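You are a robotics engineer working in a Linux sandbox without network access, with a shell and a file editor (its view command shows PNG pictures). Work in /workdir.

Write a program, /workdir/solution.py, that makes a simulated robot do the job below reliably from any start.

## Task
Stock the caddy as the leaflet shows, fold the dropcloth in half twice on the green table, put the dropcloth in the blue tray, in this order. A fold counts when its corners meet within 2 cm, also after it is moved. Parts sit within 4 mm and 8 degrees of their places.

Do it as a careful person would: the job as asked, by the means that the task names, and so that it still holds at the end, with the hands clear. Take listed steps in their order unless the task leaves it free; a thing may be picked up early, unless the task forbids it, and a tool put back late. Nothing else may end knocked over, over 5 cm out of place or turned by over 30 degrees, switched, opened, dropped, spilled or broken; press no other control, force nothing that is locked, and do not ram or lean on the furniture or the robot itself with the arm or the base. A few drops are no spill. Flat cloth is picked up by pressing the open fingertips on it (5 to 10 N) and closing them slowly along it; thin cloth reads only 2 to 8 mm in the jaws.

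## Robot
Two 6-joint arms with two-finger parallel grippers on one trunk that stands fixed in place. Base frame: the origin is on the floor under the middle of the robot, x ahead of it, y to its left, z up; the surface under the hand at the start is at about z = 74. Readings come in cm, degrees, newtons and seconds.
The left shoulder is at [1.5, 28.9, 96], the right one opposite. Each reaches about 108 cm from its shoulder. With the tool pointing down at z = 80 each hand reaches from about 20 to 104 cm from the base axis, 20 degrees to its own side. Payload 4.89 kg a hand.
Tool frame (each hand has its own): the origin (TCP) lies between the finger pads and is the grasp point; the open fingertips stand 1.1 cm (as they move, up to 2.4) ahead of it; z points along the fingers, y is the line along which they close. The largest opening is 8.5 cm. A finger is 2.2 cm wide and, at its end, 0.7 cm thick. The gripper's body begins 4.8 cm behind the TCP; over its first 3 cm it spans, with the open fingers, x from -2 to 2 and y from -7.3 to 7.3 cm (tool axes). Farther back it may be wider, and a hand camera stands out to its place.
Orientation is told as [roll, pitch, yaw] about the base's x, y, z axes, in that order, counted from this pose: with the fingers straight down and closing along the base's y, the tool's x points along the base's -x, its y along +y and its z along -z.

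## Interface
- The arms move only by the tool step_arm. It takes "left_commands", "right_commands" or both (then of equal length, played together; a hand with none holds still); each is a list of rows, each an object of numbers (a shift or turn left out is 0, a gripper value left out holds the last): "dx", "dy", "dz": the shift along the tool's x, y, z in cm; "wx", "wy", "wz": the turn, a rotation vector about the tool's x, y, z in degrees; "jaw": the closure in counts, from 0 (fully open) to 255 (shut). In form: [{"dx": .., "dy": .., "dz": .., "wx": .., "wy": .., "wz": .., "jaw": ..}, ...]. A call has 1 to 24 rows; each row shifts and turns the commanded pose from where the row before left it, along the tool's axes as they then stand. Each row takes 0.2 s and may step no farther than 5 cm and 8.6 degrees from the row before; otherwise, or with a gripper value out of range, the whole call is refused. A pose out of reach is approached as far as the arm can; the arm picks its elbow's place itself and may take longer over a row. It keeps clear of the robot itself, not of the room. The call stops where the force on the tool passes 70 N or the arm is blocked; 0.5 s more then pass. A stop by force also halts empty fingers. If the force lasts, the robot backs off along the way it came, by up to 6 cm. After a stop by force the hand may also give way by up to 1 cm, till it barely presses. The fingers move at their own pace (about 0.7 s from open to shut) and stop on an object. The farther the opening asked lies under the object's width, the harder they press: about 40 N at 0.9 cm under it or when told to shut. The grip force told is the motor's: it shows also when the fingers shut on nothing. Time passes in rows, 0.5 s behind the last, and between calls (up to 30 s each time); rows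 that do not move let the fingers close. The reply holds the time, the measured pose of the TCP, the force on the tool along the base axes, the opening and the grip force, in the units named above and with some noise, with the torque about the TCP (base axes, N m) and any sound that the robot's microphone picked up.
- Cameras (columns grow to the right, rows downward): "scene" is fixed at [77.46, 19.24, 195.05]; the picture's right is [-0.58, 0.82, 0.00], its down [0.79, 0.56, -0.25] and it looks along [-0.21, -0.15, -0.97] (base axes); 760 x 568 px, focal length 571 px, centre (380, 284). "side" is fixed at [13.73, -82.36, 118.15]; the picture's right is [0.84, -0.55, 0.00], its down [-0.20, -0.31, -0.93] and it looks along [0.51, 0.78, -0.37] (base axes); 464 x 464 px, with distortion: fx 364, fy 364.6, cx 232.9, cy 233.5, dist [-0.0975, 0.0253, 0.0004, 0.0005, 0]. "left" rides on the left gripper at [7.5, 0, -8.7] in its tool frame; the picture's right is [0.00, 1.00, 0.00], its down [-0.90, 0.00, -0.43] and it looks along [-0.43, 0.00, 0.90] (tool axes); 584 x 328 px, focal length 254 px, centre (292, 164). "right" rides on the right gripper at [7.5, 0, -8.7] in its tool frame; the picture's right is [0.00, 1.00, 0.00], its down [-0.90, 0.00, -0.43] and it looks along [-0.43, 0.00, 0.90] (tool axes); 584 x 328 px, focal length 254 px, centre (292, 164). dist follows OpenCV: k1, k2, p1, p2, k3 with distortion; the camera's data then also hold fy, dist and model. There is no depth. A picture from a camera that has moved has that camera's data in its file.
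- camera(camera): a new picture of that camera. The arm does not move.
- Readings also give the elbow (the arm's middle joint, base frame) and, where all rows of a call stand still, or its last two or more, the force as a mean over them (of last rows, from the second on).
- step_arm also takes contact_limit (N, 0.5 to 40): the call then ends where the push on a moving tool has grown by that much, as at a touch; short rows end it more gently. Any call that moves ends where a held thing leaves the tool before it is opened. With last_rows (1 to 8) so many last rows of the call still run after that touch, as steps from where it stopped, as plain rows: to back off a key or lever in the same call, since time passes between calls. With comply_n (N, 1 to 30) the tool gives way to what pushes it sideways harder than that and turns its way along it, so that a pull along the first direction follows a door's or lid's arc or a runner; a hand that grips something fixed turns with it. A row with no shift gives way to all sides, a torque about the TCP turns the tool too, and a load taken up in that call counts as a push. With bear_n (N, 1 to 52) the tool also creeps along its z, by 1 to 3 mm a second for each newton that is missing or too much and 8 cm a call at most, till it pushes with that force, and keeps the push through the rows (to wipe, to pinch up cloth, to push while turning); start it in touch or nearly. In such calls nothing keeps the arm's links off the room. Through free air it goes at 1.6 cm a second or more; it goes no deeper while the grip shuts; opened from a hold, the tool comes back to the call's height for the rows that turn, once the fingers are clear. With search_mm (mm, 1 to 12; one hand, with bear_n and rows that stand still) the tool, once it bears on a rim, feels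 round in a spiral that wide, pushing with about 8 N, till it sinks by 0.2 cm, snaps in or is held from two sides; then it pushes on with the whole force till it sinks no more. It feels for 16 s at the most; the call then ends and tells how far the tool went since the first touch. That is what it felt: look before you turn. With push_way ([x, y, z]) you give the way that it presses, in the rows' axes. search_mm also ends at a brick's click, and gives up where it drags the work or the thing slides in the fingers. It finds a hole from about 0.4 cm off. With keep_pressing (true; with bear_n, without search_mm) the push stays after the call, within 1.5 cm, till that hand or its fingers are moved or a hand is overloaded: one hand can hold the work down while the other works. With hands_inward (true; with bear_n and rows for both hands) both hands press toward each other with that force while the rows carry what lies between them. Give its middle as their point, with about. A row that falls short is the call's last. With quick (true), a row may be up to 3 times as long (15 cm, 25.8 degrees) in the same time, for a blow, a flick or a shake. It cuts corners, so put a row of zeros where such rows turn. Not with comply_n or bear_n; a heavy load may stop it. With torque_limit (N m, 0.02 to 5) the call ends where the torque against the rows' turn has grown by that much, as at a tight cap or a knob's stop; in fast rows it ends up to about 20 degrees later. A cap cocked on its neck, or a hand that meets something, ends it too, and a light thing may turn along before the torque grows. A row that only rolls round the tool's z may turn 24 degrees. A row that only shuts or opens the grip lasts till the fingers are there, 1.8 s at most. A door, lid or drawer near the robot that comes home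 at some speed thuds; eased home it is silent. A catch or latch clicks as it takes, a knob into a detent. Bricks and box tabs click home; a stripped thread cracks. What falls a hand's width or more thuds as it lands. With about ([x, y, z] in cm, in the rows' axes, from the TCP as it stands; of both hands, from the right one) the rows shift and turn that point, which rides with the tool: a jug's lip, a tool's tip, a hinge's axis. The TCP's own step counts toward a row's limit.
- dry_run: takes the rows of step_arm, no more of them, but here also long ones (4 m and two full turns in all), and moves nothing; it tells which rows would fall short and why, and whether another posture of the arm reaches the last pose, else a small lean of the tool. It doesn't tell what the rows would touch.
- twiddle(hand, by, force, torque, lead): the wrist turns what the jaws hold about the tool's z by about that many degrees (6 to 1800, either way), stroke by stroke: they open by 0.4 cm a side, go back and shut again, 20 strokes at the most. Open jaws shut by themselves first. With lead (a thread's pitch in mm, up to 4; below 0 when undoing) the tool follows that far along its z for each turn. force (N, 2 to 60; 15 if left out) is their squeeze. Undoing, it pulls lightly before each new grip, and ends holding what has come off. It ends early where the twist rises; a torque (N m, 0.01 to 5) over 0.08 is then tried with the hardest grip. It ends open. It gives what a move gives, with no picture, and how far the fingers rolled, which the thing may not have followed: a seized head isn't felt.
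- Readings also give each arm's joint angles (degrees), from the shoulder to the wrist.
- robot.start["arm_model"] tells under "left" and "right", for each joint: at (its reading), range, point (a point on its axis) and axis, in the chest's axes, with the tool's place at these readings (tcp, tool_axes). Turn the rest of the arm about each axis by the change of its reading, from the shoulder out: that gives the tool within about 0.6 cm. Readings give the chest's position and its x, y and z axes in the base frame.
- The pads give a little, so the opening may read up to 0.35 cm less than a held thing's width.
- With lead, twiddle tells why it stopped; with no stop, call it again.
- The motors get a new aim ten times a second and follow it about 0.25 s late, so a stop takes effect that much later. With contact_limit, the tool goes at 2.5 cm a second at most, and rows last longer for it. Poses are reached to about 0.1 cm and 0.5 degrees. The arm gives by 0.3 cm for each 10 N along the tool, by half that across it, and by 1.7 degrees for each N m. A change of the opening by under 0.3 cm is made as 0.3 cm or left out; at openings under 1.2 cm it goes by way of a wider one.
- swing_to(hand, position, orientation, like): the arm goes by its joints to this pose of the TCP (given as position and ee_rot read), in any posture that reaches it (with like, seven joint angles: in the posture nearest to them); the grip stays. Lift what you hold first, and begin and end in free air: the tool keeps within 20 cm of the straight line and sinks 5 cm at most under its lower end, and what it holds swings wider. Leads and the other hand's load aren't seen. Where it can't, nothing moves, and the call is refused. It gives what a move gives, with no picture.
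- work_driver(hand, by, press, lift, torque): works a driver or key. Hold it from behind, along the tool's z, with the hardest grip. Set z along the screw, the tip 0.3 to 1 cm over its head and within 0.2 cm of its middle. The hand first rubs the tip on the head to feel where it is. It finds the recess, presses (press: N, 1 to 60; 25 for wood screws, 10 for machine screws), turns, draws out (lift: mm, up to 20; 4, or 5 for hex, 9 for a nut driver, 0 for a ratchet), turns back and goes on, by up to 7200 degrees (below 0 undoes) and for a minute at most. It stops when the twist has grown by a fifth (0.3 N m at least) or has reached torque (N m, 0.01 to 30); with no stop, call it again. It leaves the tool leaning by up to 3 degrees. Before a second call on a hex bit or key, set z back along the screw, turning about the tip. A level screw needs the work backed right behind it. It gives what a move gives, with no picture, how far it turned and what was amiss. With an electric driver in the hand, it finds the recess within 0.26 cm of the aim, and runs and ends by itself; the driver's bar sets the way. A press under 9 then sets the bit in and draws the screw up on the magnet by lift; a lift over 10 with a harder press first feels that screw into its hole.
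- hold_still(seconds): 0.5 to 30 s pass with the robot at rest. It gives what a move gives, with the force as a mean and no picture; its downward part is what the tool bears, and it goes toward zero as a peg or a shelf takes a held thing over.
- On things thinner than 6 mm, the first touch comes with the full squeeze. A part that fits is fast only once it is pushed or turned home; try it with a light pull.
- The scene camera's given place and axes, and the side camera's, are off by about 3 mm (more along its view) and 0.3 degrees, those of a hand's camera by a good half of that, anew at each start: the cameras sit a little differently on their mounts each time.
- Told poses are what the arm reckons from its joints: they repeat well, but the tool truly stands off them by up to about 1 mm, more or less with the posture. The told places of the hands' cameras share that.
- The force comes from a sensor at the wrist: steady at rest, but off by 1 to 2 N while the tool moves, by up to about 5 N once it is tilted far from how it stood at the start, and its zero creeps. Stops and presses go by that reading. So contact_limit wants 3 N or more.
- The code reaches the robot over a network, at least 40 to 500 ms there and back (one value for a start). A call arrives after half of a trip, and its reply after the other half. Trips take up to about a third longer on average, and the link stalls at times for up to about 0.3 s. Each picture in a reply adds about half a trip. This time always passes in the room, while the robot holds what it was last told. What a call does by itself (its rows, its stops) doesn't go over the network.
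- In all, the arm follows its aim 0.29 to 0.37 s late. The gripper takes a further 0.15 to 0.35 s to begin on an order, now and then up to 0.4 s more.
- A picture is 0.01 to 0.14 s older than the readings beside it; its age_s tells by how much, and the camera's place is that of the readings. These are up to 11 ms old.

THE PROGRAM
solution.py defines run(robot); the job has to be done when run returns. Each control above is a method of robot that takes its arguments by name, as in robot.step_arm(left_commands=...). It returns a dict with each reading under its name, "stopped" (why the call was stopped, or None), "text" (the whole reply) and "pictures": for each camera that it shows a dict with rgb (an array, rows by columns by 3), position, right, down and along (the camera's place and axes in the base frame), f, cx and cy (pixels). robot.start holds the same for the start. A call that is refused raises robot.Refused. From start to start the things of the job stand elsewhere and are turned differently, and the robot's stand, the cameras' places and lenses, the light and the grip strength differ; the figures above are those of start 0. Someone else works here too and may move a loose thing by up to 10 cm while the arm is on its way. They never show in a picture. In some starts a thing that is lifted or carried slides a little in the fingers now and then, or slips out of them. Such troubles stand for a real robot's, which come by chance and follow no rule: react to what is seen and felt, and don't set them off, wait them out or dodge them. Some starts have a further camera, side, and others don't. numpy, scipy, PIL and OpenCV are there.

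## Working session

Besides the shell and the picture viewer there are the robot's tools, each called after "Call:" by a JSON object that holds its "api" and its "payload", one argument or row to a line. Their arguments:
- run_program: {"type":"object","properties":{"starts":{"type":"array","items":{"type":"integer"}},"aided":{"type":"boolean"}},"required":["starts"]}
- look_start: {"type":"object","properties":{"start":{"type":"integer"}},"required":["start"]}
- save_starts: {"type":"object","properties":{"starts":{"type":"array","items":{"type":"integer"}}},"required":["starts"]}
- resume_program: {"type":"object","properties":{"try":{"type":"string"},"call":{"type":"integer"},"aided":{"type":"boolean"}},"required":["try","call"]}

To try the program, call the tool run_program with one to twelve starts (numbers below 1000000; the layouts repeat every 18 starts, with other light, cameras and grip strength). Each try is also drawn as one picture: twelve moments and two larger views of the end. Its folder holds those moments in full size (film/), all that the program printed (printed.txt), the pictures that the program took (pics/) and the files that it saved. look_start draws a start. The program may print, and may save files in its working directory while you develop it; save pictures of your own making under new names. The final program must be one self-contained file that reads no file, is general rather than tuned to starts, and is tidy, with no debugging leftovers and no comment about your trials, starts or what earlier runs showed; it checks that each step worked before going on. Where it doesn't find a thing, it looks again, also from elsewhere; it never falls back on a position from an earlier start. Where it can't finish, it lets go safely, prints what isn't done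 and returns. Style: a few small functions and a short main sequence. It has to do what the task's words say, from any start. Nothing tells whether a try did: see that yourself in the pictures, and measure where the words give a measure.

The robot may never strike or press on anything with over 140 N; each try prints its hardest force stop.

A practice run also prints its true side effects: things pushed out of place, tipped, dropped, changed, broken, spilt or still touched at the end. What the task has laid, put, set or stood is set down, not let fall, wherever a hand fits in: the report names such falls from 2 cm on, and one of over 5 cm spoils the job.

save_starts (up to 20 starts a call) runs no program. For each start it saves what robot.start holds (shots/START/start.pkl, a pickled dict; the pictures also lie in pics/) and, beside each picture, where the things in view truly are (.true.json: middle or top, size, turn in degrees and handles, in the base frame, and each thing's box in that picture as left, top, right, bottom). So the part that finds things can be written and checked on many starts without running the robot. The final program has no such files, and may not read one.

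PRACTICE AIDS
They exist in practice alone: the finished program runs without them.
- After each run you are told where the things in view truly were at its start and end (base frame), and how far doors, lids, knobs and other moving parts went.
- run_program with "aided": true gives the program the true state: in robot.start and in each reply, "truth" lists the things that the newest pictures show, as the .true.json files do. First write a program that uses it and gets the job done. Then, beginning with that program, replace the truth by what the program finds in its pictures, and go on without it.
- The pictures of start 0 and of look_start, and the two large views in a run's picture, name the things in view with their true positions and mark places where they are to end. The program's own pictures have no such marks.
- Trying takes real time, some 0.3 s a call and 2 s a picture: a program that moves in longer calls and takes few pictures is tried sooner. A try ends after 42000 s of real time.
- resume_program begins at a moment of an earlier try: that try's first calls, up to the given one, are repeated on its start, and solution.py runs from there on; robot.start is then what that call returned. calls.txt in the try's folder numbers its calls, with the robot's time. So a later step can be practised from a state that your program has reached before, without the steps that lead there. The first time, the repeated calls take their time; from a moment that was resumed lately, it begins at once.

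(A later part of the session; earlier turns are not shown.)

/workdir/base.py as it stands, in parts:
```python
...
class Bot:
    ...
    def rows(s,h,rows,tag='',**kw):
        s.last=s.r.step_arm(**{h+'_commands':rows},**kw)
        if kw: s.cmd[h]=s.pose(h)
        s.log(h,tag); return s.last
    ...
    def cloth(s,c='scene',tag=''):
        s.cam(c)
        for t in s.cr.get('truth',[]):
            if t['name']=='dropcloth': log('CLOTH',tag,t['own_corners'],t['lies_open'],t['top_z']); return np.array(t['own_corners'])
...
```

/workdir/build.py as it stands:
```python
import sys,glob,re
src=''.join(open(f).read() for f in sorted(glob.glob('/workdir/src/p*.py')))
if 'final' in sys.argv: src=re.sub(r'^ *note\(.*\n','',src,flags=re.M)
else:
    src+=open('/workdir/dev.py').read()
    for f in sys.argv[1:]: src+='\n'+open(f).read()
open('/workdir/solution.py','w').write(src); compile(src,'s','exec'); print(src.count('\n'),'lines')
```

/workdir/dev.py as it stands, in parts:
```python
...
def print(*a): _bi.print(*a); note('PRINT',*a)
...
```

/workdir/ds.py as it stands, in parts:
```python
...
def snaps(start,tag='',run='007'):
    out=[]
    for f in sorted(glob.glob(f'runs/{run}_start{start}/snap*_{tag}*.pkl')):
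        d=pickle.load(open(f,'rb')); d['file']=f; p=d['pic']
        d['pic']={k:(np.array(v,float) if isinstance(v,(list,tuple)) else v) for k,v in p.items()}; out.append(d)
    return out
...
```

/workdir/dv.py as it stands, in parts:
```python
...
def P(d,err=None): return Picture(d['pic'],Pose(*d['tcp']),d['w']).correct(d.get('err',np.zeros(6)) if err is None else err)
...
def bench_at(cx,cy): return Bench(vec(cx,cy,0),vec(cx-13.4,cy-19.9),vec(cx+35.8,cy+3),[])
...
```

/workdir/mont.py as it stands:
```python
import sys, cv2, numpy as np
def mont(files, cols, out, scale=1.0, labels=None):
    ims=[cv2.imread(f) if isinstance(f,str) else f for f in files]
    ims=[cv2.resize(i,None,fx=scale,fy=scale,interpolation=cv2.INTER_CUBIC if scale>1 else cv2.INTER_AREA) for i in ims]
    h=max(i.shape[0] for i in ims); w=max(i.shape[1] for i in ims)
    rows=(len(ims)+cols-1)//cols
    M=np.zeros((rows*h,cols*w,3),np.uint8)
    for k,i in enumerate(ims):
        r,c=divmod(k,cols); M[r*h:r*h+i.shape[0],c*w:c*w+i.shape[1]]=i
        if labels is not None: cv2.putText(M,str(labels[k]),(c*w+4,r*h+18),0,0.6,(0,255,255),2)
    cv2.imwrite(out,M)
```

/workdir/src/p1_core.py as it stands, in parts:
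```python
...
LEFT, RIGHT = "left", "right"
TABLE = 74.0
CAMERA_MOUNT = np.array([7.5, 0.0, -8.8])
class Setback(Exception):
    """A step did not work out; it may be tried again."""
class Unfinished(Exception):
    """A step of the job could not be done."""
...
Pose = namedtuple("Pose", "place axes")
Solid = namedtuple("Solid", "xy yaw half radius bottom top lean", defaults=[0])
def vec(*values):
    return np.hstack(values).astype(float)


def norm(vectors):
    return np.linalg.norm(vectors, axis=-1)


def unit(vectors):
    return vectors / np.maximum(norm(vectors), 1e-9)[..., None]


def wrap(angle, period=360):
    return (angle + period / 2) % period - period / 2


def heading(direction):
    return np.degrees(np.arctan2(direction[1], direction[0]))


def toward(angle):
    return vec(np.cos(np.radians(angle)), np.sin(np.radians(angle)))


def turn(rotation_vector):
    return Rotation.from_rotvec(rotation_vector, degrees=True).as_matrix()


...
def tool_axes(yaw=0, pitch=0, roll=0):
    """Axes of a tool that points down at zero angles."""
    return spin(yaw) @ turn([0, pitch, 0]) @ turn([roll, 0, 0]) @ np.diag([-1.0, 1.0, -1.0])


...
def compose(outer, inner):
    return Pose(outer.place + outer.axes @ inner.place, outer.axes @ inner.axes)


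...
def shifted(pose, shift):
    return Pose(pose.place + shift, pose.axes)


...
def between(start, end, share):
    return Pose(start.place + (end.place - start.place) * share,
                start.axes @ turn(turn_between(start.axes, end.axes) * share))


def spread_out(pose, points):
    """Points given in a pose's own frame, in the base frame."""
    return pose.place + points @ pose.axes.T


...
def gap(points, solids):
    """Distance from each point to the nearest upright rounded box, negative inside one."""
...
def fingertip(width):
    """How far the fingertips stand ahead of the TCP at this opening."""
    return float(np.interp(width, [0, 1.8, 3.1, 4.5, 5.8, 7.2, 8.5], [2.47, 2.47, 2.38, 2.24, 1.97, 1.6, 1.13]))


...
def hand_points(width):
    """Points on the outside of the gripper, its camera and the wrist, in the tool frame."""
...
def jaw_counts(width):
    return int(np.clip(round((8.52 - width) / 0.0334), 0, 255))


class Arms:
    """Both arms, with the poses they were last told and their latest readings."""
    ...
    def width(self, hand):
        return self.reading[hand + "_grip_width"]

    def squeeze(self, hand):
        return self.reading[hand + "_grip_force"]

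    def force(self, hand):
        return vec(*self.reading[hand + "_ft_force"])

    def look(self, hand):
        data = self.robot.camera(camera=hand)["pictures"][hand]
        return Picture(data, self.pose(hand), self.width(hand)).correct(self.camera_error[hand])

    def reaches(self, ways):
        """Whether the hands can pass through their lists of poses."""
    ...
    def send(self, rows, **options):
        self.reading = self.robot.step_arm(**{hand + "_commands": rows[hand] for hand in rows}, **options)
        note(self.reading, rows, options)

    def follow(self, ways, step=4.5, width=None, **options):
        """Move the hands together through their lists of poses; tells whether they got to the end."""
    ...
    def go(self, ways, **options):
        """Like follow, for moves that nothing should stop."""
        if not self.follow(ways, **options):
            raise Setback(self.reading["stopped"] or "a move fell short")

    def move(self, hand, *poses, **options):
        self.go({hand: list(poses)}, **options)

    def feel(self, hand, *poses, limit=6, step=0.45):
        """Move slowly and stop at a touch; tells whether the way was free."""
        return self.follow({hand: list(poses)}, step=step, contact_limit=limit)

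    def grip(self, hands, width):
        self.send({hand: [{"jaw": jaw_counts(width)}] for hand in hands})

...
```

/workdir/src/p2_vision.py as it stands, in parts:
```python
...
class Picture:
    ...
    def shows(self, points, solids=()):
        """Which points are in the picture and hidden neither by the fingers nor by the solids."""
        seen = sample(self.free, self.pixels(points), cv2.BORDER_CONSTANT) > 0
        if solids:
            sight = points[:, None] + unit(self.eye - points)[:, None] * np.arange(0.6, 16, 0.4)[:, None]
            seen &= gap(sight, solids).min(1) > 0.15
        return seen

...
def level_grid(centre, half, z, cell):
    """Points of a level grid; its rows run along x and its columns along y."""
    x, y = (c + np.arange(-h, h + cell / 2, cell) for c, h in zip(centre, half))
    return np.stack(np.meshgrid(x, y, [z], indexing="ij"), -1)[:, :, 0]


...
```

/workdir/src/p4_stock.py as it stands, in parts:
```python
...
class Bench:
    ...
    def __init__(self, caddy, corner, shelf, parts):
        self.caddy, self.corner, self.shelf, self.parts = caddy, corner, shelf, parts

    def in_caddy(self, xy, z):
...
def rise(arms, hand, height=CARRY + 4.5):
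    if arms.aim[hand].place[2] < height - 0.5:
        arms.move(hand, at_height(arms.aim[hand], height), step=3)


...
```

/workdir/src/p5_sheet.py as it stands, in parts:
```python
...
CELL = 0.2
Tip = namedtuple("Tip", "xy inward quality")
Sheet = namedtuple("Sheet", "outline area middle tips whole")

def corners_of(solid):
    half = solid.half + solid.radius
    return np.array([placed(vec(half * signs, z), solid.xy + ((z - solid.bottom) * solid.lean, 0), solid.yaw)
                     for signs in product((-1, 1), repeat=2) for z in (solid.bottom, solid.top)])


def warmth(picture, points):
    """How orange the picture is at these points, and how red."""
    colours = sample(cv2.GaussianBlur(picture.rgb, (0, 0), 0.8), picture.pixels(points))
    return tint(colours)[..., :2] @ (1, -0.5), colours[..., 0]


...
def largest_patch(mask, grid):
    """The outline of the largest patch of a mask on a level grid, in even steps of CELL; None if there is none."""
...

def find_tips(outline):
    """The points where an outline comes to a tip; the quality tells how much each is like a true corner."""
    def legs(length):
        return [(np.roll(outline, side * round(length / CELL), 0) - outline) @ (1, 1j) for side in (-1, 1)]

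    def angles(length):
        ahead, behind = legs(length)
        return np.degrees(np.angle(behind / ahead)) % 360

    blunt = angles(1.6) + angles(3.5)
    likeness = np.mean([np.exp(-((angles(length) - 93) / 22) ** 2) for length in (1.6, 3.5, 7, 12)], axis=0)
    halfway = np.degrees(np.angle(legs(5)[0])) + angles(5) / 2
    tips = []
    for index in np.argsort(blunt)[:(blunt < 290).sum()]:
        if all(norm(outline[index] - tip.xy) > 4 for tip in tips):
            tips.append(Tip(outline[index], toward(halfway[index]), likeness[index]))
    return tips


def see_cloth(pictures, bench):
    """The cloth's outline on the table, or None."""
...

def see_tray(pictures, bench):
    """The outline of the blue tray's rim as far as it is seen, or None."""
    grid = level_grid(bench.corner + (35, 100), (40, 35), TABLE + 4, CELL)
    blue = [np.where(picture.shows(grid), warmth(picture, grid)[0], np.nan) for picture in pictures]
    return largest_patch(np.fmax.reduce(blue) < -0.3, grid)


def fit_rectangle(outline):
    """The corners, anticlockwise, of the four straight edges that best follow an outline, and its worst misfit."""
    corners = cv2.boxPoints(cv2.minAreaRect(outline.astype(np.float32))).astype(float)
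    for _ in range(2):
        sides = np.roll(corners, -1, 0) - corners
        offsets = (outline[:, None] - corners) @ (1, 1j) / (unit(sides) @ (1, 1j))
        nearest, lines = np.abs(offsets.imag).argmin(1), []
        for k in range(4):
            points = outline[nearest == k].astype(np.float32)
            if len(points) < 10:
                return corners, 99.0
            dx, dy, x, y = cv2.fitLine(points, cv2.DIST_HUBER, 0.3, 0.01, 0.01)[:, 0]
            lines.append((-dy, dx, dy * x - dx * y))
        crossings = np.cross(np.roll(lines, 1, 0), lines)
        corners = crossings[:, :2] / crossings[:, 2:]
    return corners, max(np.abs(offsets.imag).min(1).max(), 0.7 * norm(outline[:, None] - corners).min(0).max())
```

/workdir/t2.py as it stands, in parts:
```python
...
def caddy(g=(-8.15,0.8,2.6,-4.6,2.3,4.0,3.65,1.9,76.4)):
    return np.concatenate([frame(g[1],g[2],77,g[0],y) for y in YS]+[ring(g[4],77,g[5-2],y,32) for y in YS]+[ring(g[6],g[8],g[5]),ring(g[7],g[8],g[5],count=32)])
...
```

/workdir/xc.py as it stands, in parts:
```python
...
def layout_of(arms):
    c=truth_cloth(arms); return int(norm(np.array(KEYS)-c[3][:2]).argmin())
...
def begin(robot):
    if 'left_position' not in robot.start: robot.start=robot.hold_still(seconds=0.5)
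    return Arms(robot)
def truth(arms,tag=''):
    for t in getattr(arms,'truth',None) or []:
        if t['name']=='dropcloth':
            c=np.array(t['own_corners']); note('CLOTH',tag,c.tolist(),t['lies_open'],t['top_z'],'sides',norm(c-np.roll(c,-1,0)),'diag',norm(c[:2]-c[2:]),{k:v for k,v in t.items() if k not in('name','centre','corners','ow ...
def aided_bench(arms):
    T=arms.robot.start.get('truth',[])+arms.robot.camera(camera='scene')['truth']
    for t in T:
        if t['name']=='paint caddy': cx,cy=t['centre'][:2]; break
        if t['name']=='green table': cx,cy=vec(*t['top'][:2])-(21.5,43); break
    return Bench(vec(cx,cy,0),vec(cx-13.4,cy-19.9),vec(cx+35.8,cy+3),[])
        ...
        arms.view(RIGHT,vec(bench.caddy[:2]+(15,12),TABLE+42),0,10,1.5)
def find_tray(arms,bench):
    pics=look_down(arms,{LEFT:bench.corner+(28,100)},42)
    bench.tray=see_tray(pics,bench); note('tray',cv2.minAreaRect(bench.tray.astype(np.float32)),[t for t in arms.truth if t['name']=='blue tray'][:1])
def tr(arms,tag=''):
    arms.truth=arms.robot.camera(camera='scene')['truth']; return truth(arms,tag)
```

```bash
cd /workdir; cp src/p6_cloth.py old_p6_v2.py; python3 - <<'E'
s=open('src/p5_sheet.py').read()
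s=s.replace('''Tip = namedtuple("Tip", "xy inward quality")
''','''CLOTH_LENGTH, CLOTH_WIDTH = 50.0, 35.0
Tip = namedtuple("Tip", "xy inward quality flaw")
''')
s=s.replace('''def find_tips(outline):
    """The points where an outline comes to a tip; the quality tells how much each is like a true corner."""
''','''def fit_corner(outline, index):
    """Where the straight legs on both sides of an outline's point cross, and how far they are from a flat corner."""
    legs = [outline[(index + side * np.arange(7, 40)) % len(outline)] for side in (-1, 1)]
    normals = np.array([np.linalg.svd(leg - leg.mean(0))[2][1] for leg in legs])
    levels = [leg @ normal for leg, normal in zip(legs, normals)]
    crossing = np.linalg.lstsq(normals, np.mean(levels, axis=1))[0]
    return crossing, max(np.ptp(levels, axis=1).max() / 2, norm(outline - crossing).min() - 0.2, 3 * abs(normals[0] @ normals[1]))


def find_tips(outline):
    """The points where an outline comes to a tip; the quality tells how much each is like a true corner."""
''')
s=s.replace('''            tips.append(Tip(outline[index], toward(halfway[index]), likeness[index]))
''','''            corner, flaw = fit_corner(outline, index)
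            tips.append(Tip(corner if flaw < 0.6 else outline[index], toward(halfway[index]), likeness[index], flaw))
''')
a=s.index('def see_tray'); b=s.index('def fit_rectangle')
s=s[:a]+'''def see_tray(pictures, bench):
    """The blue tray as far as it is seen, with its long side along its own x; None if it is not seen."""
    grid = level_grid(bench.corner + (35, 100), (40, 35), TABLE + 4, CELL)
    blue = [np.where(picture.shows(grid), warmth(picture, grid)[0], np.nan) for picture in pictures]
    outline = largest_patch(np.fmax.reduce(blue) < -0.3, grid)
    if outline is None:
        return None
    middle, size, yaw = cv2.minAreaRect(outline.astype(np.float32))
    return Solid(vec(*middle), wrap(yaw + 90 * (size[1] > size[0]), 180), np.sort(size)[::-1] / 2 - 2, 2, TABLE, TABLE + 4)


'''+s[b:]
open('src/p5_sheet.py','w').write(s)
s=open('src/p4_stock.py').read()
s=s.replace('''self.caddy, self.corner, self.shelf, self.parts = caddy, corner, shelf, parts
''','''self.caddy, self.corner, self.shelf, self.parts, self.tray = caddy, corner, shelf, parts, None
''')
open('src/p4_stock.py','w').write(s)
E
cat > src/p6_cloth.py <<'E'


# ---------------------------------------------------------------- handling the cloth

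HANDS = (LEFT, RIGHT)
SIDE = {LEFT: 1, RIGHT: -1}
Pinch = namedtuple("Pinch", "xy inward axes opening")
V = dict(force=7, spread_w=4.0, spread_h=2.2, spread_tilt=0, w1=3.5, tail=1.1, tilt=0, land=1.5, stroke=0, w2=4.0, tail2=1.1, w3=5.0,
         tail3=1.2, force2=7)


def lane(bench):
    """The middle and the width, along y, of the free table between the caddy and the tray."""
    rim = corners_of(bench.tray)[:, 1].min() + 0.6
    low, high = bench.caddy[1] + 13, min(rim, bench.caddy[1] + 69)
    return (low + high) / 2, high - low


def has_room(arms, ways, solids):
    """Whether the hands keep clear of the solids and of each other on their ways."""
    outside = hand_points(5)
    for leg, share in product(range(len(next(iter(ways.values())))), (0.25, 0.5, 0.75, 1)):
        hands = [spread_out(between(([arms.aim[hand]] + way)[leg], way[leg], share), outside) for hand, way in ways.items()]
        if gap(np.concatenate(hands), solids).min() < 0.5 or (len(hands) > 1 and norm(hands[0][:, None] - hands[1]).min() < 4):
            return False
    return True


def first_feasible(arms, bench, plans):
    """The first of several plans that has room and is in reach; each plan begins with the hands' lists of poses."""
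    solids = bench.solids()[1:] + [bench.tray]
    for plan in plans:
        if has_room(arms, plan[0], solids) and arms.reaches(plan[0]):
            return plan
    raise Setback("there is no way to do it within reach")


def look_down(arms, targets, height):
    """Pictures of the table around a target for each hand."""
    ways = {}
    for hand, xy in targets.items():
        rise(arms, hand)
        for pitch in (15, 5, -5, -15, -25, -35):
            axes = tool_axes(0, pitch)
            pose = Pose(vec(xy - (height * np.tan(np.radians(13 - pitch)), 0), TABLE + height) - axes @ CAMERA_MOUNT, axes)
            if arms.reaches({hand: [pose]}):
                ways[hand] = [pose]
                break
    if ways:
        arms.go(ways, width=1.5)
    return [arms.look(hand) for hand in targets]


def find_tray(arms, bench):
    pictures, tray = [], None
    for shift in ((0, 0), (14, 0), (-10, 0), (0, 12), (0, -12)):
        pictures += look_down(arms, {LEFT: (tray.xy if tray else bench.corner + (28, 100)) + shift}, 45)
        tray = see_tray(pictures, bench)
        if tray and np.abs(tray.half - (14.3, 10.4)).max() < 1.2:
            bench.tray = tray
            note("tray", tray)
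            return
    raise Unfinished("the blue tray was not found")


def look_at_cloth(arms, bench):
    """The cloth's outline, from as many views as it takes to see all of it."""
    pictures, sheet = [], None
    centre = vec(bench.caddy[0] + 9, lane(bench)[0])
    for shift in ((0, 0), (-11, 0), (12, 0), (0, 14), (0, -14)):
        pictures += look_down(arms, {hand: centre + shift + (0, SIDE[hand] * 15) for hand in HANDS}, 50)
        sheet = see_cloth(pictures, bench)
        if sheet and sheet.whole:
            break
    if sheet is None:
        raise Unfinished("the cloth is not on the table")
    note("sheet", sheet.area, sheet.whole, fit_rectangle(sheet.outline), [(tip.xy, tip.quality, tip.flaw) for tip in sheet.tips])
    truth(arms, "seen")
    return sheet


def fingertips_at(xy, height, axes, opening=0.0):
    """The tool pose with the fingertips' lowest edge at this height over the table."""
    return Pose(vec(xy, TABLE + height + 1.1 * abs(axes[2, 0])) - axes[:, 2] * fingertip(opening), axes)


def tipped(axes, direction, angle):
    """Tool axes with the fingers swung toward a level direction."""
    return turn(vec(direction[1], -direction[0], 0) * angle) @ axes


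def pinch_at(edge, inward, tail, opening, near=0, lean=0):
    """A pinch that leaves a tail of cloth outside the fingers; its yaw is the one nearest to near."""
    axes = tool_axes(near + wrap(heading(inward) - 90 - near, 180))
    away = axes[:2, 0] * np.sign(axes[:2, 0] @ (edge - (6, 0)))
    return Pinch(edge + inward * (tail + opening / 2), inward, tipped(axes, away, lean), opening)


def approach(pinch):
    low = fingertips_at(pinch.xy, 0, pinch.axes, pinch.opening)
    back = low.axes[:, 2]
    return [shifted(low, (0, 0, 11) - 3 * back), shifted(low, -3 * back), shifted(low, -1.2 * back), shifted(low, 0.3 * back)]


def gathered(pinch):
    """Where the fingertips are once they have shut."""
    return pinch.xy + pinch.inward * pinch.opening / 2


def holds_cloth(arms, hand):
    return 0.1 < arms.width(hand) < 1.8 and arms.squeeze(hand) > 2


def nudge(arms, rows):
    """Play rows as they are, and keep the aims up to date."""
    arms.send(rows)
    for hand in rows:
        shift = sum(vec(0, row.get("dy", 0), row.get("dz", 0)) for row in rows[hand])
        arms.aim[hand] = arms.pose(hand) if arms.reading["stopped"] else compose(arms.aim[hand], Pose(shift, np.eye(3)))


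def closing_rows(pinch, opening):
    """Rows that shut the fingers slowly while the inner fingertip stays where it is."""
    widths = [*np.arange(opening, 1.3, -0.4), 0]
    way = -np.sign(pinch.axes[:2, 1] @ pinch.inward) / 2
    shifts = [{"dy": way * (after - before), "dz": fingertip(before) - fingertip(after)} for before, after in zip(widths, widths[1:])]
    return [shift | {"jaw": jaw_counts(width)} for shift, width in zip([{}] + shifts + [{}] * 2, widths[1:] + [0] * 3)]


def take_hold(arms, pinches, force):
    """Press the open fingertips on the cloth and gather it between them."""
    opening = next(iter(pinches.values())).opening
    arms.go({hand: approach(pinch)[:1] for hand, pinch in pinches.items()}, width=opening)
    if V.get("pics"): [arms.look(hand) for hand in pinches]
    arms.go({hand: approach(pinch)[1:3] + approach(pinch)[2:3] for hand, pinch in pinches.items()}, step=(3.5, 1.2, 1))
    idle = {hand: arms.force(hand)[2] for hand in pinches}
    for hand, pinch in pinches.items():
        arms.feel(hand, approach(pinch)[3], limit=4, step=0.2)
    for _ in range(4):
        lack = {hand: force + idle[hand] - arms.force(hand)[2] for hand in pinches}
        if max(map(abs, lack.values())) < 2:
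            break
        nudge(arms, {hand: [{"dz": 0.03 * lack[hand]}, {}, {}] for hand in pinches})
    for _ in range(3):
        nudge(arms, {hand: closing_rows(pinch, opening) for hand, pinch in pinches.items()})
        opening = min(map(arms.width, pinches))
        if not arms.reading["stopped"]:
            break
    arms.follow({hand: [shifted(arms.aim[hand], vec(pinch.inward, 2.5))] for hand, pinch in pinches.items()}, step=1)
    note("PINCH", [(hand[0], pinch.xy, pinch.inward, arms.width(hand), arms.squeeze(hand)) for hand, pinch in pinches.items()])
    if V.get("pics"): [arms.look(hand) for hand in pinches]; truth(arms, "pinched")


def let_go_of_cloth(arms, hands, opening=5.5, stroke=(0, 0)):
    note("RELEASE", [(hand[0], spread_out(arms.pose(hand), vec(0, 0, 2.47)), arms.width(hand)) for hand in hands])
    [arms.look(hand) for hand in hands]; truth(arms, "held")
    arms.grip(hands, opening)
    out = {hand: shifted(arms.aim[hand], vec(*stroke, 0) - 4 * arms.aim[hand].axes[:, 2]) for hand in hands}
    arms.go({hand: [out[hand], shifted(out[hand], (0, 0, 11))] for hand in hands}, step=(1.2, 4))
    if V.get("pics"): [arms.look(hand) for hand in hands]; truth(arms, "released")


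def in_turn(*stages):
    return {hand: [stage[hand] for stage in stages] for hand in stages[0]}


def abreast(yaws, x, y, distance, height, lean=0):
    """Poses of both hands, side by side, with their fingertips this far apart."""
    return {hand: fingertips_at(vec(x, y + SIDE[hand] * distance / 2), height, tipped(tool_axes(yaw), (1, 0), lean))
            for hand, yaw in yaws.items()}


class Hold:
    """Two pinches, and the swing that brings the line between them parallel to the robot's front."""

    def __init__(self, pinches):
        self.pinches = pinches
        left, right = (gathered(pinches[hand]) for hand in HANDS)
        self.middle, self.distance, self.swing = (left + right) / 2, norm(left - right), wrap(90 - heading(left - right))
        self.yaws = {hand: wrap(heading(pinch.axes[:, 1]) - 90) + self.swing for hand, pinch in pinches.items()}

    def ways(self, *stages):
        """The hands' ways down to the pinches and on through the stages."""
        return {hand: approach(pinch)[::3] + [stage[hand] for stage in stages] for hand, pinch in self.pinches.items()}

    def lifting(self, x, y, height, lean=0):
        """Two stages that lift the cloth and swing it to hang at a place."""
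        middle, across = (self.middle + (x, y)) / 2, toward(90 - self.swing / 2) * (self.distance / 2 - 0.3)
        return [{hand: fingertips_at(middle + SIDE[hand] * across, 0.55 * height, tool_axes(yaw - self.swing / 2))
                 for hand, yaw in self.yaws.items()}, abreast(self.yaws, x, y, self.distance - 0.5, height, lean)]


def sweep(arms, stages, **options):
    """Move through the stages, and carry on if the cloth slips out of a hand."""
    for stage in stages:
        if not any(arms.follow(in_turn(stage), **options) or "left the tool" not in str(arms.reading["stopped"]) for _ in range(3)):
            raise Setback("the cloth keeps slipping")
        if "limit" in str(arms.reading["stopped"]):
            raise Setback(arms.reading["stopped"])


def promise(sheet, pair, spent):
    """How likely it is that lifting the cloth by two tips opens it further."""
    first, last = sorted(norm(sheet.outline - tip.xy).argmin() for tip in pair)
    chord = pair[1].xy - pair[0].xy
    bulge = np.abs((sheet.outline - pair[0].xy) @ unit(chord)[::-1] * 0 + (sheet.outline - pair[0].xy) @ (unit(chord)[::-1] * (1, -1)))
    straight = min(bulge[first:last + 1].max(), max(bulge[:first + 1].max(), bulge[last:].max()))
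    repeated = sum(all(norm(np.array(places) - tip.xy).min() < 8 for tip in pair) for places in spent)
    length = max(np.exp(-((norm(chord) - 34) / 6) ** 2), 0.7 * np.exp(-((norm(chord) - 47) / 7) ** 2))
    return pair[0].quality + pair[1].quality + 0.6 * length + 0.4 * np.exp(-(straight / 4) ** 2) - 0.8 * repeated


def spread_plans(bench, sheet, spent):
    """Ways to lift the cloth by two tips, the most promising first."""
    pairs = [(a, b) for a, b in product(sheet.tips, repeat=2) if a.xy[1] > b.xy[1] - 8 and norm(a.xy - b.xy) > 22]
    for pair in sorted(pairs, key=lambda pair: -promise(sheet, pair, spent))[:10]:
        swing = wrap(90 - heading(pair[0].xy - pair[1].xy))
        for (lean, high_lean), turned in product(((0, 10), (0, 35), (20, 35)), (0, 45)):
            hold = Hold({hand: pinch_at(tip.xy, tip.inward, 1.3, V["spread_w"], SIDE[hand] * -turned - swing / 2, lean)
                         for hand, tip in zip(HANDS, pair)})
            lift = hold.lifting(bench.caddy[0] + 29, lane(bench)[0], 55, high_lean)
            yield hold.ways(*lift), hold, lift, high_lean


def laying_plans(bench, yaws, distance, lean):
    """Ways to lay hanging cloth down toward the robot."""
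    y, far = lane(bench)[0], bench.caddy[0] + 29
    for less, inset in product((0, 3, 7, 12, 20), (0, 4, 9)):
        apart, near = max(distance - less, 20), max(bench.caddy[0] - 7, 31) + inset
        top = 52 if distance < 39 else 41
        stages = [abreast(yaws, far, y, apart, top, lean), abreast(yaws, far - 23, y, apart, top - 22),
                  abreast(yaws, near, y, apart, V["spread_h"] + 2, -V["spread_tilt"]), abreast(yaws, near, y, apart, V["spread_h"], -V["spread_tilt"])]
        yield in_turn(*stages), stages


def lay_down(arms, bench, yaws, distance, lean):
    """Lay the hanging cloth down so that it trails behind the hands; returns where they let go."""
    stages = first_feasible(arms, bench, laying_plans(bench, yaws, distance, lean))[1]
    sweep(arms, stages, step=3)
    let_go_of_cloth(arms, HANDS)
    return [stages[-1][hand].place[:2] for hand in HANDS]


def spread(arms, bench, sheet, spent):
    """Lift the cloth by two tips, pull it taut and lay it down again."""
    _, hold, lift, lean = first_feasible(arms, bench, spread_plans(bench, sheet, spent))
    note("SPREAD", [pinch.xy for pinch in hold.pinches.values()], hold.swing, lean)
    take_hold(arms, hold.pinches, V["force"])
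    if not any(holds_cloth(arms, hand) for hand in HANDS):
        let_go_of_cloth(arms, HANDS)
        return [pinch.xy for pinch in hold.pinches.values()]
    sweep(arms, lift)
    y, room = lane(bench)
    for widest in (room - 4, room - 12):
        apart = in_turn(abreast(hold.yaws, bench.caddy[0] + 29, y, widest, 55, lean))
        if widest > hold.distance and all(holds_cloth(arms, hand) for hand in HANDS) and arms.reaches(apart):
            arms.follow(apart, step=0.35, contact_limit=3)
            break
    left, right = (spread_out(arms.pose(hand), vec(0, 0, fingertip(0))) for hand in HANDS)
    note("TAUT", norm(left - right), arms.width(LEFT), arms.width(RIGHT))
    tr(arms, "taut")
    return lay_down(arms, bench, hold.yaws, norm(left - right) - 0.7, lean)


def short_edges(sheet):
    """Pairs of flat corners that end a short edge of the cloth, left one first as seen from within the cloth."""
    corners = [tip for tip in sheet.tips if tip.flaw < 0.6]
    for left, right in product(corners, repeat=2):
        inward = toward(heading(left.xy - right.xy) + 90)
        if abs(norm(left.xy - right.xy) - CLOTH_WIDTH) < 1.5 and min(left.inward @ inward, right.inward @ inward) > 0.55:
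            yield left.xy, right.xy, inward


def first_fold_plans(bench, sheet):
    """Ways to lift the cloth by a short edge and lay its lower half away from the robot."""
    y, near = lane(bench)[0], np.clip(46, bench.caddy[0] - 6, bench.caddy[0] + 1)
    for (left, right, inward), inset, lean, out in product(short_edges(sheet), (0, 3), (0, 20), (1, -1)):
        swing = wrap(180 - heading(inward))
        if abs(swing) < 120:
            along, x = unit(left - right), near + inset
            hold = Hold({hand: pinch_at(corner - SIDE[hand] * 1.5 * along, inward, V["tail"], V["w1"], -SIDE[hand] * out * 90 - swing, lean)
                         for hand, corner in zip(HANDS, (left, right))})
            stages = hold.lifting(x - 7.5, y, 50) + [abreast(hold.yaws, x + ahead, y, hold.distance - 0.3, height)
                                                     for ahead, height in ((27.5, 19.5), (17, 15.5), (4, 1))]
            yield hold.ways(*stages), hold, stages[:-1], [vec(x, y + SIDE[hand] * CLOTH_WIDTH / 2) for hand in HANDS]


def corner_near(sheet, place, reach):
    tips = [tip for tip in (sheet.tips if sheet else ()) if tip.flaw < 0.8 and norm(tip.xy - place) < reach]
    return min(tips, key=lambda tip: tip.flaw).xy if tips else None


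def land(arms, bench, spots, direction, axes):
    """Bring the fingertips forward and down to their spots, and let the held hem spring out flat."""
    def stages(tilt):
        return [{hand: fingertips_at(spots[hand] - direction * back, V["land"] + height, tipped(axes[hand], -direction, tilt * share))
                 for hand in spots} for back, height, share in ((4.5, 6.5, 0.6), (0.6, 1.5, 1), (0, 0, 1))]

    arms.go(first_feasible(arms, bench, ([in_turn(*stages(V["tilt"] * k))] for k in (1, 0.5, 0)))[0], step=(2, 1.5, 0.8))
    let_go_of_cloth(arms, list(spots), stroke=direction * V["stroke"])


def fold_lengthwise(arms, bench, plan):
    """Lift a short edge, lay the lower half of the cloth flat and bring the edge down on the other one."""
    _, hold, stages, expected = plan
    note("FOLD1", [pinch.xy for pinch in hold.pinches.values()], hold.swing, hold.yaws, expected)
    V["pics"] = 1
    take_hold(arms, hold.pinches, V["force"])
    for stage, step in zip(stages, (4, 3, 2.5, 2.5)):
        if not all(holds_cloth(arms, hand) for hand in HANDS):
            raise Setback("the cloth slipped out of the fingers")
        arms.go(in_turn(stage), step=step)
    sheet = see_cloth([arms.look(hand) for hand in HANDS], bench)
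    left, right = (corner_near(sheet, place, 7) for place in expected)
    note("TARGETS", left, right, [(tip.xy, tip.flaw) for tip in sheet.tips])
    c = truth(arms, "laid")
    if left is None or right is None: left, right = (c[norm(c - vec(place, 74)).argmin(), :2] for place in expected); note("TRUTH USED")
    if left is None or right is None or abs(norm(left - right) - CLOTH_WIDTH) > 2:
        raise Setback("the lower half of the cloth does not lie flat")
    along = unit(left - right)
    direction = toward(heading(along) + 90)
    spots = {hand: (left + right) / 2 + SIDE[hand] * along * hold.distance / 2 - direction * (V["tail"] + V["w1"]) for hand in HANDS}
    land(arms, bench, spots, direction, {hand: tool_axes(yaw + heading(along) - 90) for hand, yaw in hold.yaws.items()})


def second_fold_plans(sheet):
    """Ways to carry one side of the once folded cloth over to the other."""
    corners = fit_rectangle(sheet.outline)[0]
    near = corners[np.argsort(corners[:, 0])[:2]]
    near = near[np.argsort(near[:, 1])]
    far = corners[np.argsort(corners[:, 0])[2:]]
    far = far[np.argsort(far[:, 1])]
    opening, tail = V["w2"], V["tail2"]
    for leans, flip, (a, b), hands in product(((0, 0), (12, 0), (25, 0), (25, 15), (35, -10)), (0, 180), ((0, 1), (1, 0)), (HANDS[::-1], HANDS)):
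        direction, up = unit(near[b] - near[a]), unit(far[a] - near[a])
        pinches = {hand: pinch_at(edge, direction, tail, opening, yaw, lean) for hand, edge, yaw, lean in
                   zip(hands, (near[a] + 1.6 * up, far[a] - 3.2 * up), (0, flip), leans)}
        if tail < 0:
            pinches = {hand: pinch._replace(axes=tipped(pinch.axes, direction, np.degrees(0.22 / opening))) for hand, pinch in pinches.items()}
        travel = norm(near[b] - near[a]) - 2 * (tail + opening)
        stages = [{hand: fingertips_at(gathered(pinch) + direction * travel * share, height, pinch.axes) for hand, pinch in pinches.items()}
                  for share, height in ((0.3, 0.33 * travel), (0.58, 0.38 * travel), (1, 1))]
        ways = {hand: approach(pinch)[::3] + [stage[hand] for stage in stages] for hand, pinch in pinches.items()}
        yield ways, pinches, stages[:2], {hand: gathered(pinch) + direction * travel for hand, pinch in pinches.items()}, near[b]


def fold_across(arms, bench, sheet):
    _, pinches, stages, spots, target = first_feasible(arms, bench, second_fold_plans(sheet))
    direction = pinches[LEFT].inward
    note("FOLD2", [(hand[0], pinch.xy, pinch.axes[:, 2], pinch.axes[:, 0]) for hand, pinch in pinches.items()], direction, target)
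    take_hold(arms, pinches, V["force2"])
    if not all(holds_cloth(arms, hand) for hand in HANDS):
        raise Setback("the fingers did not get hold of the cloth")
    arms.go(in_turn(*stages), step=2)
    seen = corner_near(see_cloth([arms.look(hand) for hand in HANDS], bench), target, 3)
    note("TARGET", seen, target)
    truth(arms, "half way")
    shift = 0 if seen is None else seen - target
    land(arms, bench, {hand: spot + shift for hand, spot in spots.items()}, direction, {hand: pinch.axes for hand, pinch in pinches.items()})


def carry_to_tray(arms, bench, sheet):
    """Lift the folded cloth by its open short edge and lay it in the tray."""
    corners = fit_rectangle(sheet.outline)[0]
    near, far = (corners[np.argsort(corners[:, 0])[k:k + 2]].mean(0) for k in (0, 2))
    opening, tail, length = V["w3"], V["tail3"], norm(far - near)
    rise(arms, RIGHT)
    arms.move(RIGHT, Pose(vec(bench.caddy[:2] + (5, -5), 108), tool_axes()))
    find_tray(arms, bench)
    pinch = pinch_at(near, unit(far - near), tail, opening, -90)
    if tail < 0:
        pinch = pinch._replace(axes=tipped(pinch.axes, pinch.inward, np.degrees(0.45 / opening)))
    take_hold(arms, {LEFT: pinch}, V["force2"])
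    if not holds_cloth(arms, LEFT):
        raise Setback("the fingers did not get hold of the cloth")
    along, hang = toward(bench.tray.yaw), length - tail - opening
    axes = tool_axes(bench.tray.yaw - 90)
    start, end = bench.tray.xy - along * (length / 2 + 3.5), bench.tray.xy + along * (hang - length / 2)
    arms.move(LEFT, fingertips_at(gathered(pinch) + pinch.inward * 8, 12, pinch.axes),
              fingertips_at(gathered(pinch) + pinch.inward * 15, hang + 8, pinch.axes), fingertips_at(start, hang + 8, axes), step=2.5)
    tr(arms, "carried")
    arms.move(LEFT, fingertips_at(start + along * 2, hang + 2.5, axes), fingertips_at(end - along, 4.5, axes),
              fingertips_at(end, V["land"] + 1, axes), step=(1.5, 2, 1))
    let_go_of_cloth(arms, [LEFT])


def put_down(arms, bench):
    """After a setback: lay down whatever the hands hold of the cloth."""
    if any(holds_cloth(arms, hand) for hand in HANDS):
        yaws = {hand: wrap(heading(arms.aim[hand].axes[:, 1]) - 90) for hand in HANDS}
        left, right = (arms.aim[hand].place for hand in HANDS)
        if left[1] - right[1] > 18 and min(left[2], right[2]) > TABLE + 10:
            return lay_down(arms, bench, yaws, left[1] - right[1], 30)
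        let_go_of_cloth(arms, HANDS)


def fold_once(arms, bench):
    spent = []
    for _ in range(V.get("tries", 9)):
        sheet = look_at_cloth(arms, bench)
        try:
            try:
                plan = first_feasible(arms, bench, first_fold_plans(bench, sheet))
            except Setback:
                spent = [spread(arms, bench, sheet, spent)]
                continue
            return fold_lengthwise(arms, bench, plan)
        except Setback as setback:
            print(f"opening the cloth: {setback}")
            V["pics"] = 0
            put_down(arms, bench)
    raise Unfinished("the cloth could not be opened")
E
python3 - <<'E'
s=open('/workdir/src/p6_cloth.py').read()
s=s.replace("np.abs((sheet.outline - pair[0].xy) @ unit(chord)[::-1] * 0 + (sheet.outline - pair[0].xy) @ (unit(chord)[::-1] * (1, -1)))","np.abs((sheet.outline - pair[0].xy) @ toward(heading(chord) + 90))")
open('/workdir/src/p6_cloth.py','w').write(s)
s=open('/workdir/xc.py').read()
a=s.index('def find_tray'); b=s.index('def tr(')
s=s[:a]+s[b:]
a=s.index('def truth(arms'); b=s.index('def aided_bench')
s=s[:a]+'''def truth(arms,tag=''):
    for k in range(2):
        for t in getattr(arms,'truth',None) or []:
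            if t['name']=='dropcloth':
                c=np.array(t['own_corners']); note('CLOTH',tag,c.tolist(),t['lies_open'],t['top_z'],'sides',norm(c-np.roll(c,-1,0)),'diag',norm(c[:2]-c[2:])); return c
        if not k: arms.truth=arms.robot.camera(camera='scene').get('truth')
'''+s[b:]
s=s.replace("camera(camera='scene')['truth']; return","camera(camera='scene').get('truth'); return")
open('/workdir/xc.py','w').write(s)
E
cat > x2.py <<'E'
import traceback
def guarded(name,f,*a):
    try: return f(*a) or True
    except Exception as e:
        note('EXC',name,traceback.format_exc()); _bi.print('EXC',name,str(e)[:70]); return False
def run(robot):
    arms=begin(robot); k=layout_of(arms)
    V.update(spread_h=(2.2,1.2,3)[k%3],spread_tilt=(0,25)[k//3%2],spread_w=(4,3.5)[k//6%2])
    V.update(w1=(3.5,3,4)[k//2%3],tilt=(0,35)[k%2],land=(1.5,0.8,2.2)[k//4%3],stroke=(0,0,0,3)[k%4] if k%2 else (0,3)[k//2%2])
    V.update([dict(w2=4,w3=5),dict(w2=5,w3=6.5,force2=10),dict(w2=4.5,tail2=-0.3,w3=6,tail3=-0.3)][(k+k//3)%3])
    note('V',k,V)
    arms.move(LEFT, Pose(vec(45, 45, 108), tool_axes()))
    bench=guarded('study',study_bench,arms)
    if not bench: return
    guarded('stock',stock_caddy,arms,bench); note('STOCKED',[p.seated for p in bench.parts])
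    if not guarded('tray',find_tray,arms,bench): return
    if not guarded('fold1',fold_once,arms,bench): return
    note('DONE1')
    for attempt in range(2):
        if guarded('fold2',lambda:fold_across(arms,bench,look_at_cloth(arms,bench))): break
        guarded('put',let_go_of_cloth,arms,HANDS)
    note('DONE2')
    for attempt in range(2):
        if guarded('carry',lambda:carry_to_tray(arms,bench,look_at_cloth(arms,bench))): break
        guarded('put',let_go_of_cloth,arms,[LEFT])
    guarded('end',look_down,arms,{LEFT:bench.tray.xy},35); truth(arms,'END')
E
python3 build.py xc.py x2.py
cat > t17.py <<'E'
exec(open('dv.py').read())
import sys
def truth(*a): return np.array([[40,-13,74],[40,22,74],[60,0,90],[60,10,90.]])
tr=truth
def note(*a):
    if isinstance(a[0],str): print(*a)
class Fake:
    class Refused(Exception): pass
    def __init__(s):
        s.P={LEFT:Pose(vec(45,25,115),tool_axes()),RIGHT:Pose(vec(45,-10,115),tool_axes())}; s.w={LEFT:8.5,RIGHT:8.5}; s.start=s.read(); s.log=[]
    def read(s):
        r={'stopped':None}
        for h,p in s.P.items():
            r[h+'_position']=p.place; r[h+'_ee_rot']=Rotation.from_matrix(p.axes@np.diag([-1.,1,-1])).as_euler('xyz',degrees=True); r[h+'_ft_force']=[0,0,max(0,33*(74-p.place[2]-p.axes[2,2]*fingertip(s.w[h])))]; r[h+'_grip_width']=max(s.w[h],0.3); r[h+'_grip_force']=30
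        return r
    def dry_run(s,**k): return {'text':'ok'}
    def camera(s,camera): return {'pictures':{camera:S[0]['pic']}}
    def step_arm(s,**k):
        for h in HANDS:
            for row in k.get(h+'_commands',[]):
                d=vec(*[row.get(n,0) for n in('dx','dy','dz')]); w=vec(*[row.get(n,0) for n in('wx','wy','wz')]); assert norm(d)<5 and norm(w)<8.6
                s.P[h]=compose(s.P[h],Pose(d,turn(w)))
                if 'jaw' in row: s.w[h]=8.52-0.0334*row['jaw']
            assert len(k.get(h+'_commands',[]))<=24
        r=s.read(); print('   ',*[(np.round(spread_out(s.P[h],vec(0,0,fingertip(s.w[h])))-(0,0,74),1).tolist(),np.round(r[h+'_ee_rot']).astype(int).tolist()) for h in HANDS if h+'_commands' in k],round(s.w[LEFT],1),*[x for x in k if 'comm' not in x]); return r
S=snaps(25,'',run='011'); b=bench_at(39,-33); b.tray=see_tray([P(S[0])],b); print(b.tray,lane(b))
sh=see_cloth([P(S[0])],b)
def rect(x0,x1,y0,y1):
    o=np.concatenate([np.linspace(a,c,int(norm(vec(*a)-c)/0.2),endpoint=False) for a,c in (((x0,y0),(x1,y0)),((x1,y0),(x1,y1)),((x1,y1),(x0,y1)),((x0,y1),(x0,y0)))]); return Sheet(o,(x1-x0)*(y1-y0),o.mean(0),find_tips(o),True)
if __name__=='__main__':
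    arms=Arms(Fake()); spread(arms,b,sh,[])
    r=rect(28,66,-13,22); print(r.tips)
    arms=Arms(Fake()); V['tilt']=35; fold_lengthwise(arms,b,first_feasible(arms,b,first_fold_plans(b,r)))
    arms=Arms(Fake()); V['tail2']=-0.3; fold_across(arms,b,rect(40,65,-13,22))
    find_tray=lambda *a:0
    arms=Arms(Fake()); carry_to_tray(arms,b,rect(40,65,4,22))
E
python3 t17.py
```

```text
1574 lines
Solid(xy=array([49.3 , 46.27]), yaw=15.263362884521484, half=array([14.3 ,  9.61]), radius=2, bottom=74.0, top=78.0, lean=0) (np.float64(5.692692933921819), np.float64(51.38538586784364))
SPREAD [array([51.77, 21.24]), array([45.84, -1.08])] 16.294334739092562 10
    ([51.8, 21.2, 14.0], [0, 0, -28]) ([45.8, -1.1, 14.0], [0, 0, 13]) 4.0
    ([51.8, 21.2, 1.2], [0, 0, -28]) ([45.8, -1.1, 1.2], [0, 0, 13]) 4.0
    ([51.8, 21.2, -0.3], [0, 0, -28]) 4.0 contact_limit
    ([45.8, -1.1, -0.3], [0, 0, 13]) 4.0 contact_limit
    ([51.8, 21.2, -0.2], [0, 0, -28]) ([45.8, -1.1, -0.2], [0, 0, 13]) 4.0
    ([50.8, 19.5, -0.2], [0, 0, -28]) ([45.4, 0.9, -0.2], [0, 0, 13]) 0.0
    ([50.4, 18.6, 2.3], [0, 0, -28]) ([45.2, 1.8, 2.3], [0, 0, 13]) 0.0
PINCH [('l', array([51.77, 21.24]), array([-0.47, -0.88]), 0.3, 30), ('r', array([45.84, -1.08]), array([-0.22,  0.98]), 0.3, 30)]
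    ([59.4, 17.2, 30.2], [0, 0, -20]) ([56.7, -1.4, 30.2], [0, 0, 21]) 0.0
    ([68.0, 15.1, 55.2], [2, -10, -12]) ([68.0, -3.7, 55.2], [-5, -9, 29]) 0.0
    ([68.0, 23.5, 55.2], [2, -10, -12]) ([68.0, -12.1, 55.2], [-5, -9, 29]) 0.0 contact_limit
    ([68.0, 29.4, 55.2], [2, -10, -12]) ([68.0, -18.0, 55.2], [-5, -9, 29]) 0.0 contact_limit
TAUT 47.38539014395564 0.3 0.3
    ([68.0, 25.5, 41.2], [2, -10, -12]) ([68.0, -14.2, 41.2], [-5, -9, 29]) 0.0
    ([45.0, 25.5, 19.0], [0, 0, -11]) ([45.0, -14.2, 19.0], [0, 0, 29]) 0.0
    ([32.0, 25.5, 4.2], [0, 0, -11]) ([32.0, -14.2, 4.2], [0, 0, 29]) 0.0
    ([32.0, 25.5, 2.2], [0, 0, -11]) ([32.0, -14.2, 2.2], [0, 0, 29]) 0.0
RELEASE [('l', array([32.  , 25.54, 76.2 ]), 0.3), ('r', array([ 32.  , -14.15,  76.2 ]), 0.3)]
    ([32.0, 25.5, 2.6], [0, 0, -11]) ([32.0, -14.2, 2.6], [0, 0, 29]) 5.5
    ([32.0, 25.5, 17.6], [0, 0, -11]) ([32.0, -14.2, 17.6], [0, 0, 29]) 5.5
[Tip(xy=array([ 28., -13.]), inward=array([0.71, 0.71]), quality=np.float64(0.9815767798033264), flaw=np.float64(0.0)), Tip(xy=array([28., 22.]), inward=array([ 0.71, -0.71]), quality=np.float64(0.9815767798033264), flaw=np.float64(0.0)), Tip(xy=array([ 66., -13.]), inward=array([-0.71,  0.71]), quality=np.float64(0.9815767798033264), flaw=np.float64(0.0)), Tip(xy=array([66., 22.]), inward=array([-0.71, -0.71]), quality=np.float64(0.9815767798033264), flaw=np.float64(0.0))]
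FOLD1 [array([63.15, 20.5 ]), array([ 63.15, -11.5 ])] 0.0 {'left': np.float64(-89.99999999999999), 'right': np.float64(90.0)} [array([40.  , 23.19]), array([ 40.  , -11.81])]
    ([63.2, 20.5, 14.0], [0, 0, -90]) ([63.2, -11.5, 14.0], [0, 0, 90]) 3.5
    ([63.2, 20.5, 1.2], [0, 0, -90]) ([63.2, -11.5, 1.2], [0, 0, 90]) 3.5
    ([63.2, 20.5, -0.3], [0, 0, -90]) 3.5 contact_limit
    ([63.2, -11.5, -0.3], [0, 0, 90]) 3.5 contact_limit
    ([63.2, 20.5, -0.2], [0, 0, -90]) ([63.2, -11.5, -0.2], [0, 0, 90]) 3.5
    ([61.4, 20.5, -0.2], [0, 0, -90]) ([61.4, -11.5, -0.2], [0, 0, 90]) 0.0
    ([60.4, 20.5, 2.3], [0, 0, -90]) ([60.4, -11.5, 2.3], [0, 0, 90]) 0.0
PINCH [('l', array([63.15, 20.5 ]), array([-1.,  0.]), 0.3, 30), ('r', array([ 63.15, -11.5 ]), array([-1.,  0.]), 0.3, 30)]
    ([46.9, 20.8, 27.5], [0, 0, -90]) ([46.9, -10.6, 27.5], [0, 0, 90]) 0.0
    ([32.5, 21.4, 50.0], [0, 0, -90]) ([32.5, -10.1, 50.0], [0, 0, 90]) 0.0
    ([67.5, 21.5, 19.5], [0, 0, -90]) ([67.5, -10.2, 19.5], [0, 0, 90]) 0.0
    ([57.0, 21.5, 15.5], [0, 0, -90]) ([57.0, -10.2, 15.5], [0, 0, 90]) 0.0
TARGETS None None [(array([53.3 , 24.17]), np.float64(1.0867744325774553)), (array([46.57, -4.3 ]), np.float64(0.44620368047479)), (array([58.3 , 16.31]), np.float64(1.6390536304988563)), (array([57.1,  8.2]), np.float64(2.731718585872942)), (array([40.1,  0.9]), np.float64(0.7495575564104672)), (array([49.36, 23.28]), np.float64(1.183239938667749)), (array([43.26, 13.33]), np.float64(2.673356731826848))]
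TRUTH USED
    ([44.6, 20.5, 1.5], [35, 0, -90]) ([44.6, -11.5, 1.5], [-35, 0, 90]) 0.0
RELEASE [('l', array([44.6, 20.5, 75.5]), 0.3), ('r', array([ 44.6, -11.5,  75.5]), 0.3)]
    ([44.3, 20.5, 1.9], [35, 0, -90]) ([44.3, -11.5, 1.9], [-35, 0, 90]) 5.5
    ([42.1, 20.5, 16.1], [35, 0, -90]) ([42.1, -11.5, 16.1], [-35, 0, 90]) 5.5
FOLD2 [('r', array([ 41.6, -11.3], dtype=float32), array([ 0.  ,  0.05, -1.  ]), array([-1.,  0.,  0.])), ('l', array([ 61.8, -11.3], dtype=float32), array([ 0.  ,  0.05, -1.  ]), array([ 1., -0., -0.]))] [0. 1.] [40. 22.]
    ([61.8, -11.5, 14.0], [-3, 0, 180]) ([41.6, -11.5, 14.0], [3, 0, 0]) 4.0
    ([61.8, -11.4, 1.2], [-3, 0, 180]) ([41.6, -11.4, 1.2], [3, 0, 0]) 4.0
    ([41.6, -11.3, -0.3], [3, 0, 0]) 4.0 contact_limit
    ([61.8, -11.3, -0.3], [-3, 0, 180]) 4.0 contact_limit
    ([61.8, -11.3, -0.2], [-3, 0, 180]) ([41.6, -11.3, -0.2], [3, 0, 0]) 4.0
    ([61.8, -9.3, -0.1], [-3, 0, 180]) ([41.6, -9.3, -0.1], [3, 0, 0]) 0.0
    ([61.8, -8.3, 2.4], [-3, 0, 180]) ([41.6, -8.3, 2.4], [3, 0, 0]) 0.0
PINCH [('r', array([ 41.6, -11.3], dtype=float32), array([0., 1.], dtype=float32), 0.3, 30), ('l', array([ 61.8, -11.3], dtype=float32), array([0., 1.], dtype=float32), 0.3, 30)]
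    ([61.8, 6.7, 10.5], [-3, 0, 180]) ([41.6, 6.7, 10.5], [3, 0, 0]) 0.0
TARGET None [40. 22.]
    ([61.8, 18.3, 1.5], [32, 0, 180]) ([41.6, 18.3, 1.5], [-32, 0, 0]) 0.0
RELEASE [('r', array([41.6, 18.3, 75.5]), 0.3), ('l', array([61.8, 18.3, 75.5]), 0.3)]
    ([61.8, 18.5, 1.9], [32, 0, 180]) ([41.6, 18.5, 1.9], [-32, 0, 0]) 5.5
    ([61.8, 20.6, 16.3], [32, 0, 180]) ([41.6, 20.6, 16.3], [-32, 0, 0]) 5.5
    ([44.0, -38.0, 32.9], [0, 0, 0]) 8.5
    ([43.7, 13.0, 14.0], [0, 0, -90]) 5.0
    ([43.7, 13.0, 1.2], [0, 0, -90]) 5.0
    ([43.7, 13.0, -0.3], [0, 0, -90]) 5.0 contact_limit
    ([43.7, 13.0, -0.2], [0, 0, -90]) 5.0
    ([46.2, 13.0, -0.2], [0, 0, -90]) 0.0
    ([47.2, 13.0, 2.3], [0, 0, -90]) 0.0
PINCH [('l', array([43.7, 13. ], dtype=float32), array([1., 0.], dtype=float32), 0.3, 30)]
    ([40.7, 34.8, 26.8], [0, 0, -79]) 0.0
    ([33.9, 42.1, 26.8], [0, 0, -75]) 0.0
    ([55.4, 47.9, 2.5], [0, 0, -75]) 0.0
RELEASE [('l', array([55.37, 47.93, 76.5 ]), 0.3)]
    ([55.4, 47.9, 2.9], [0, 0, -75]) 5.5
    ([55.4, 47.9, 17.9], [0, 0, -75]) 5.5
```

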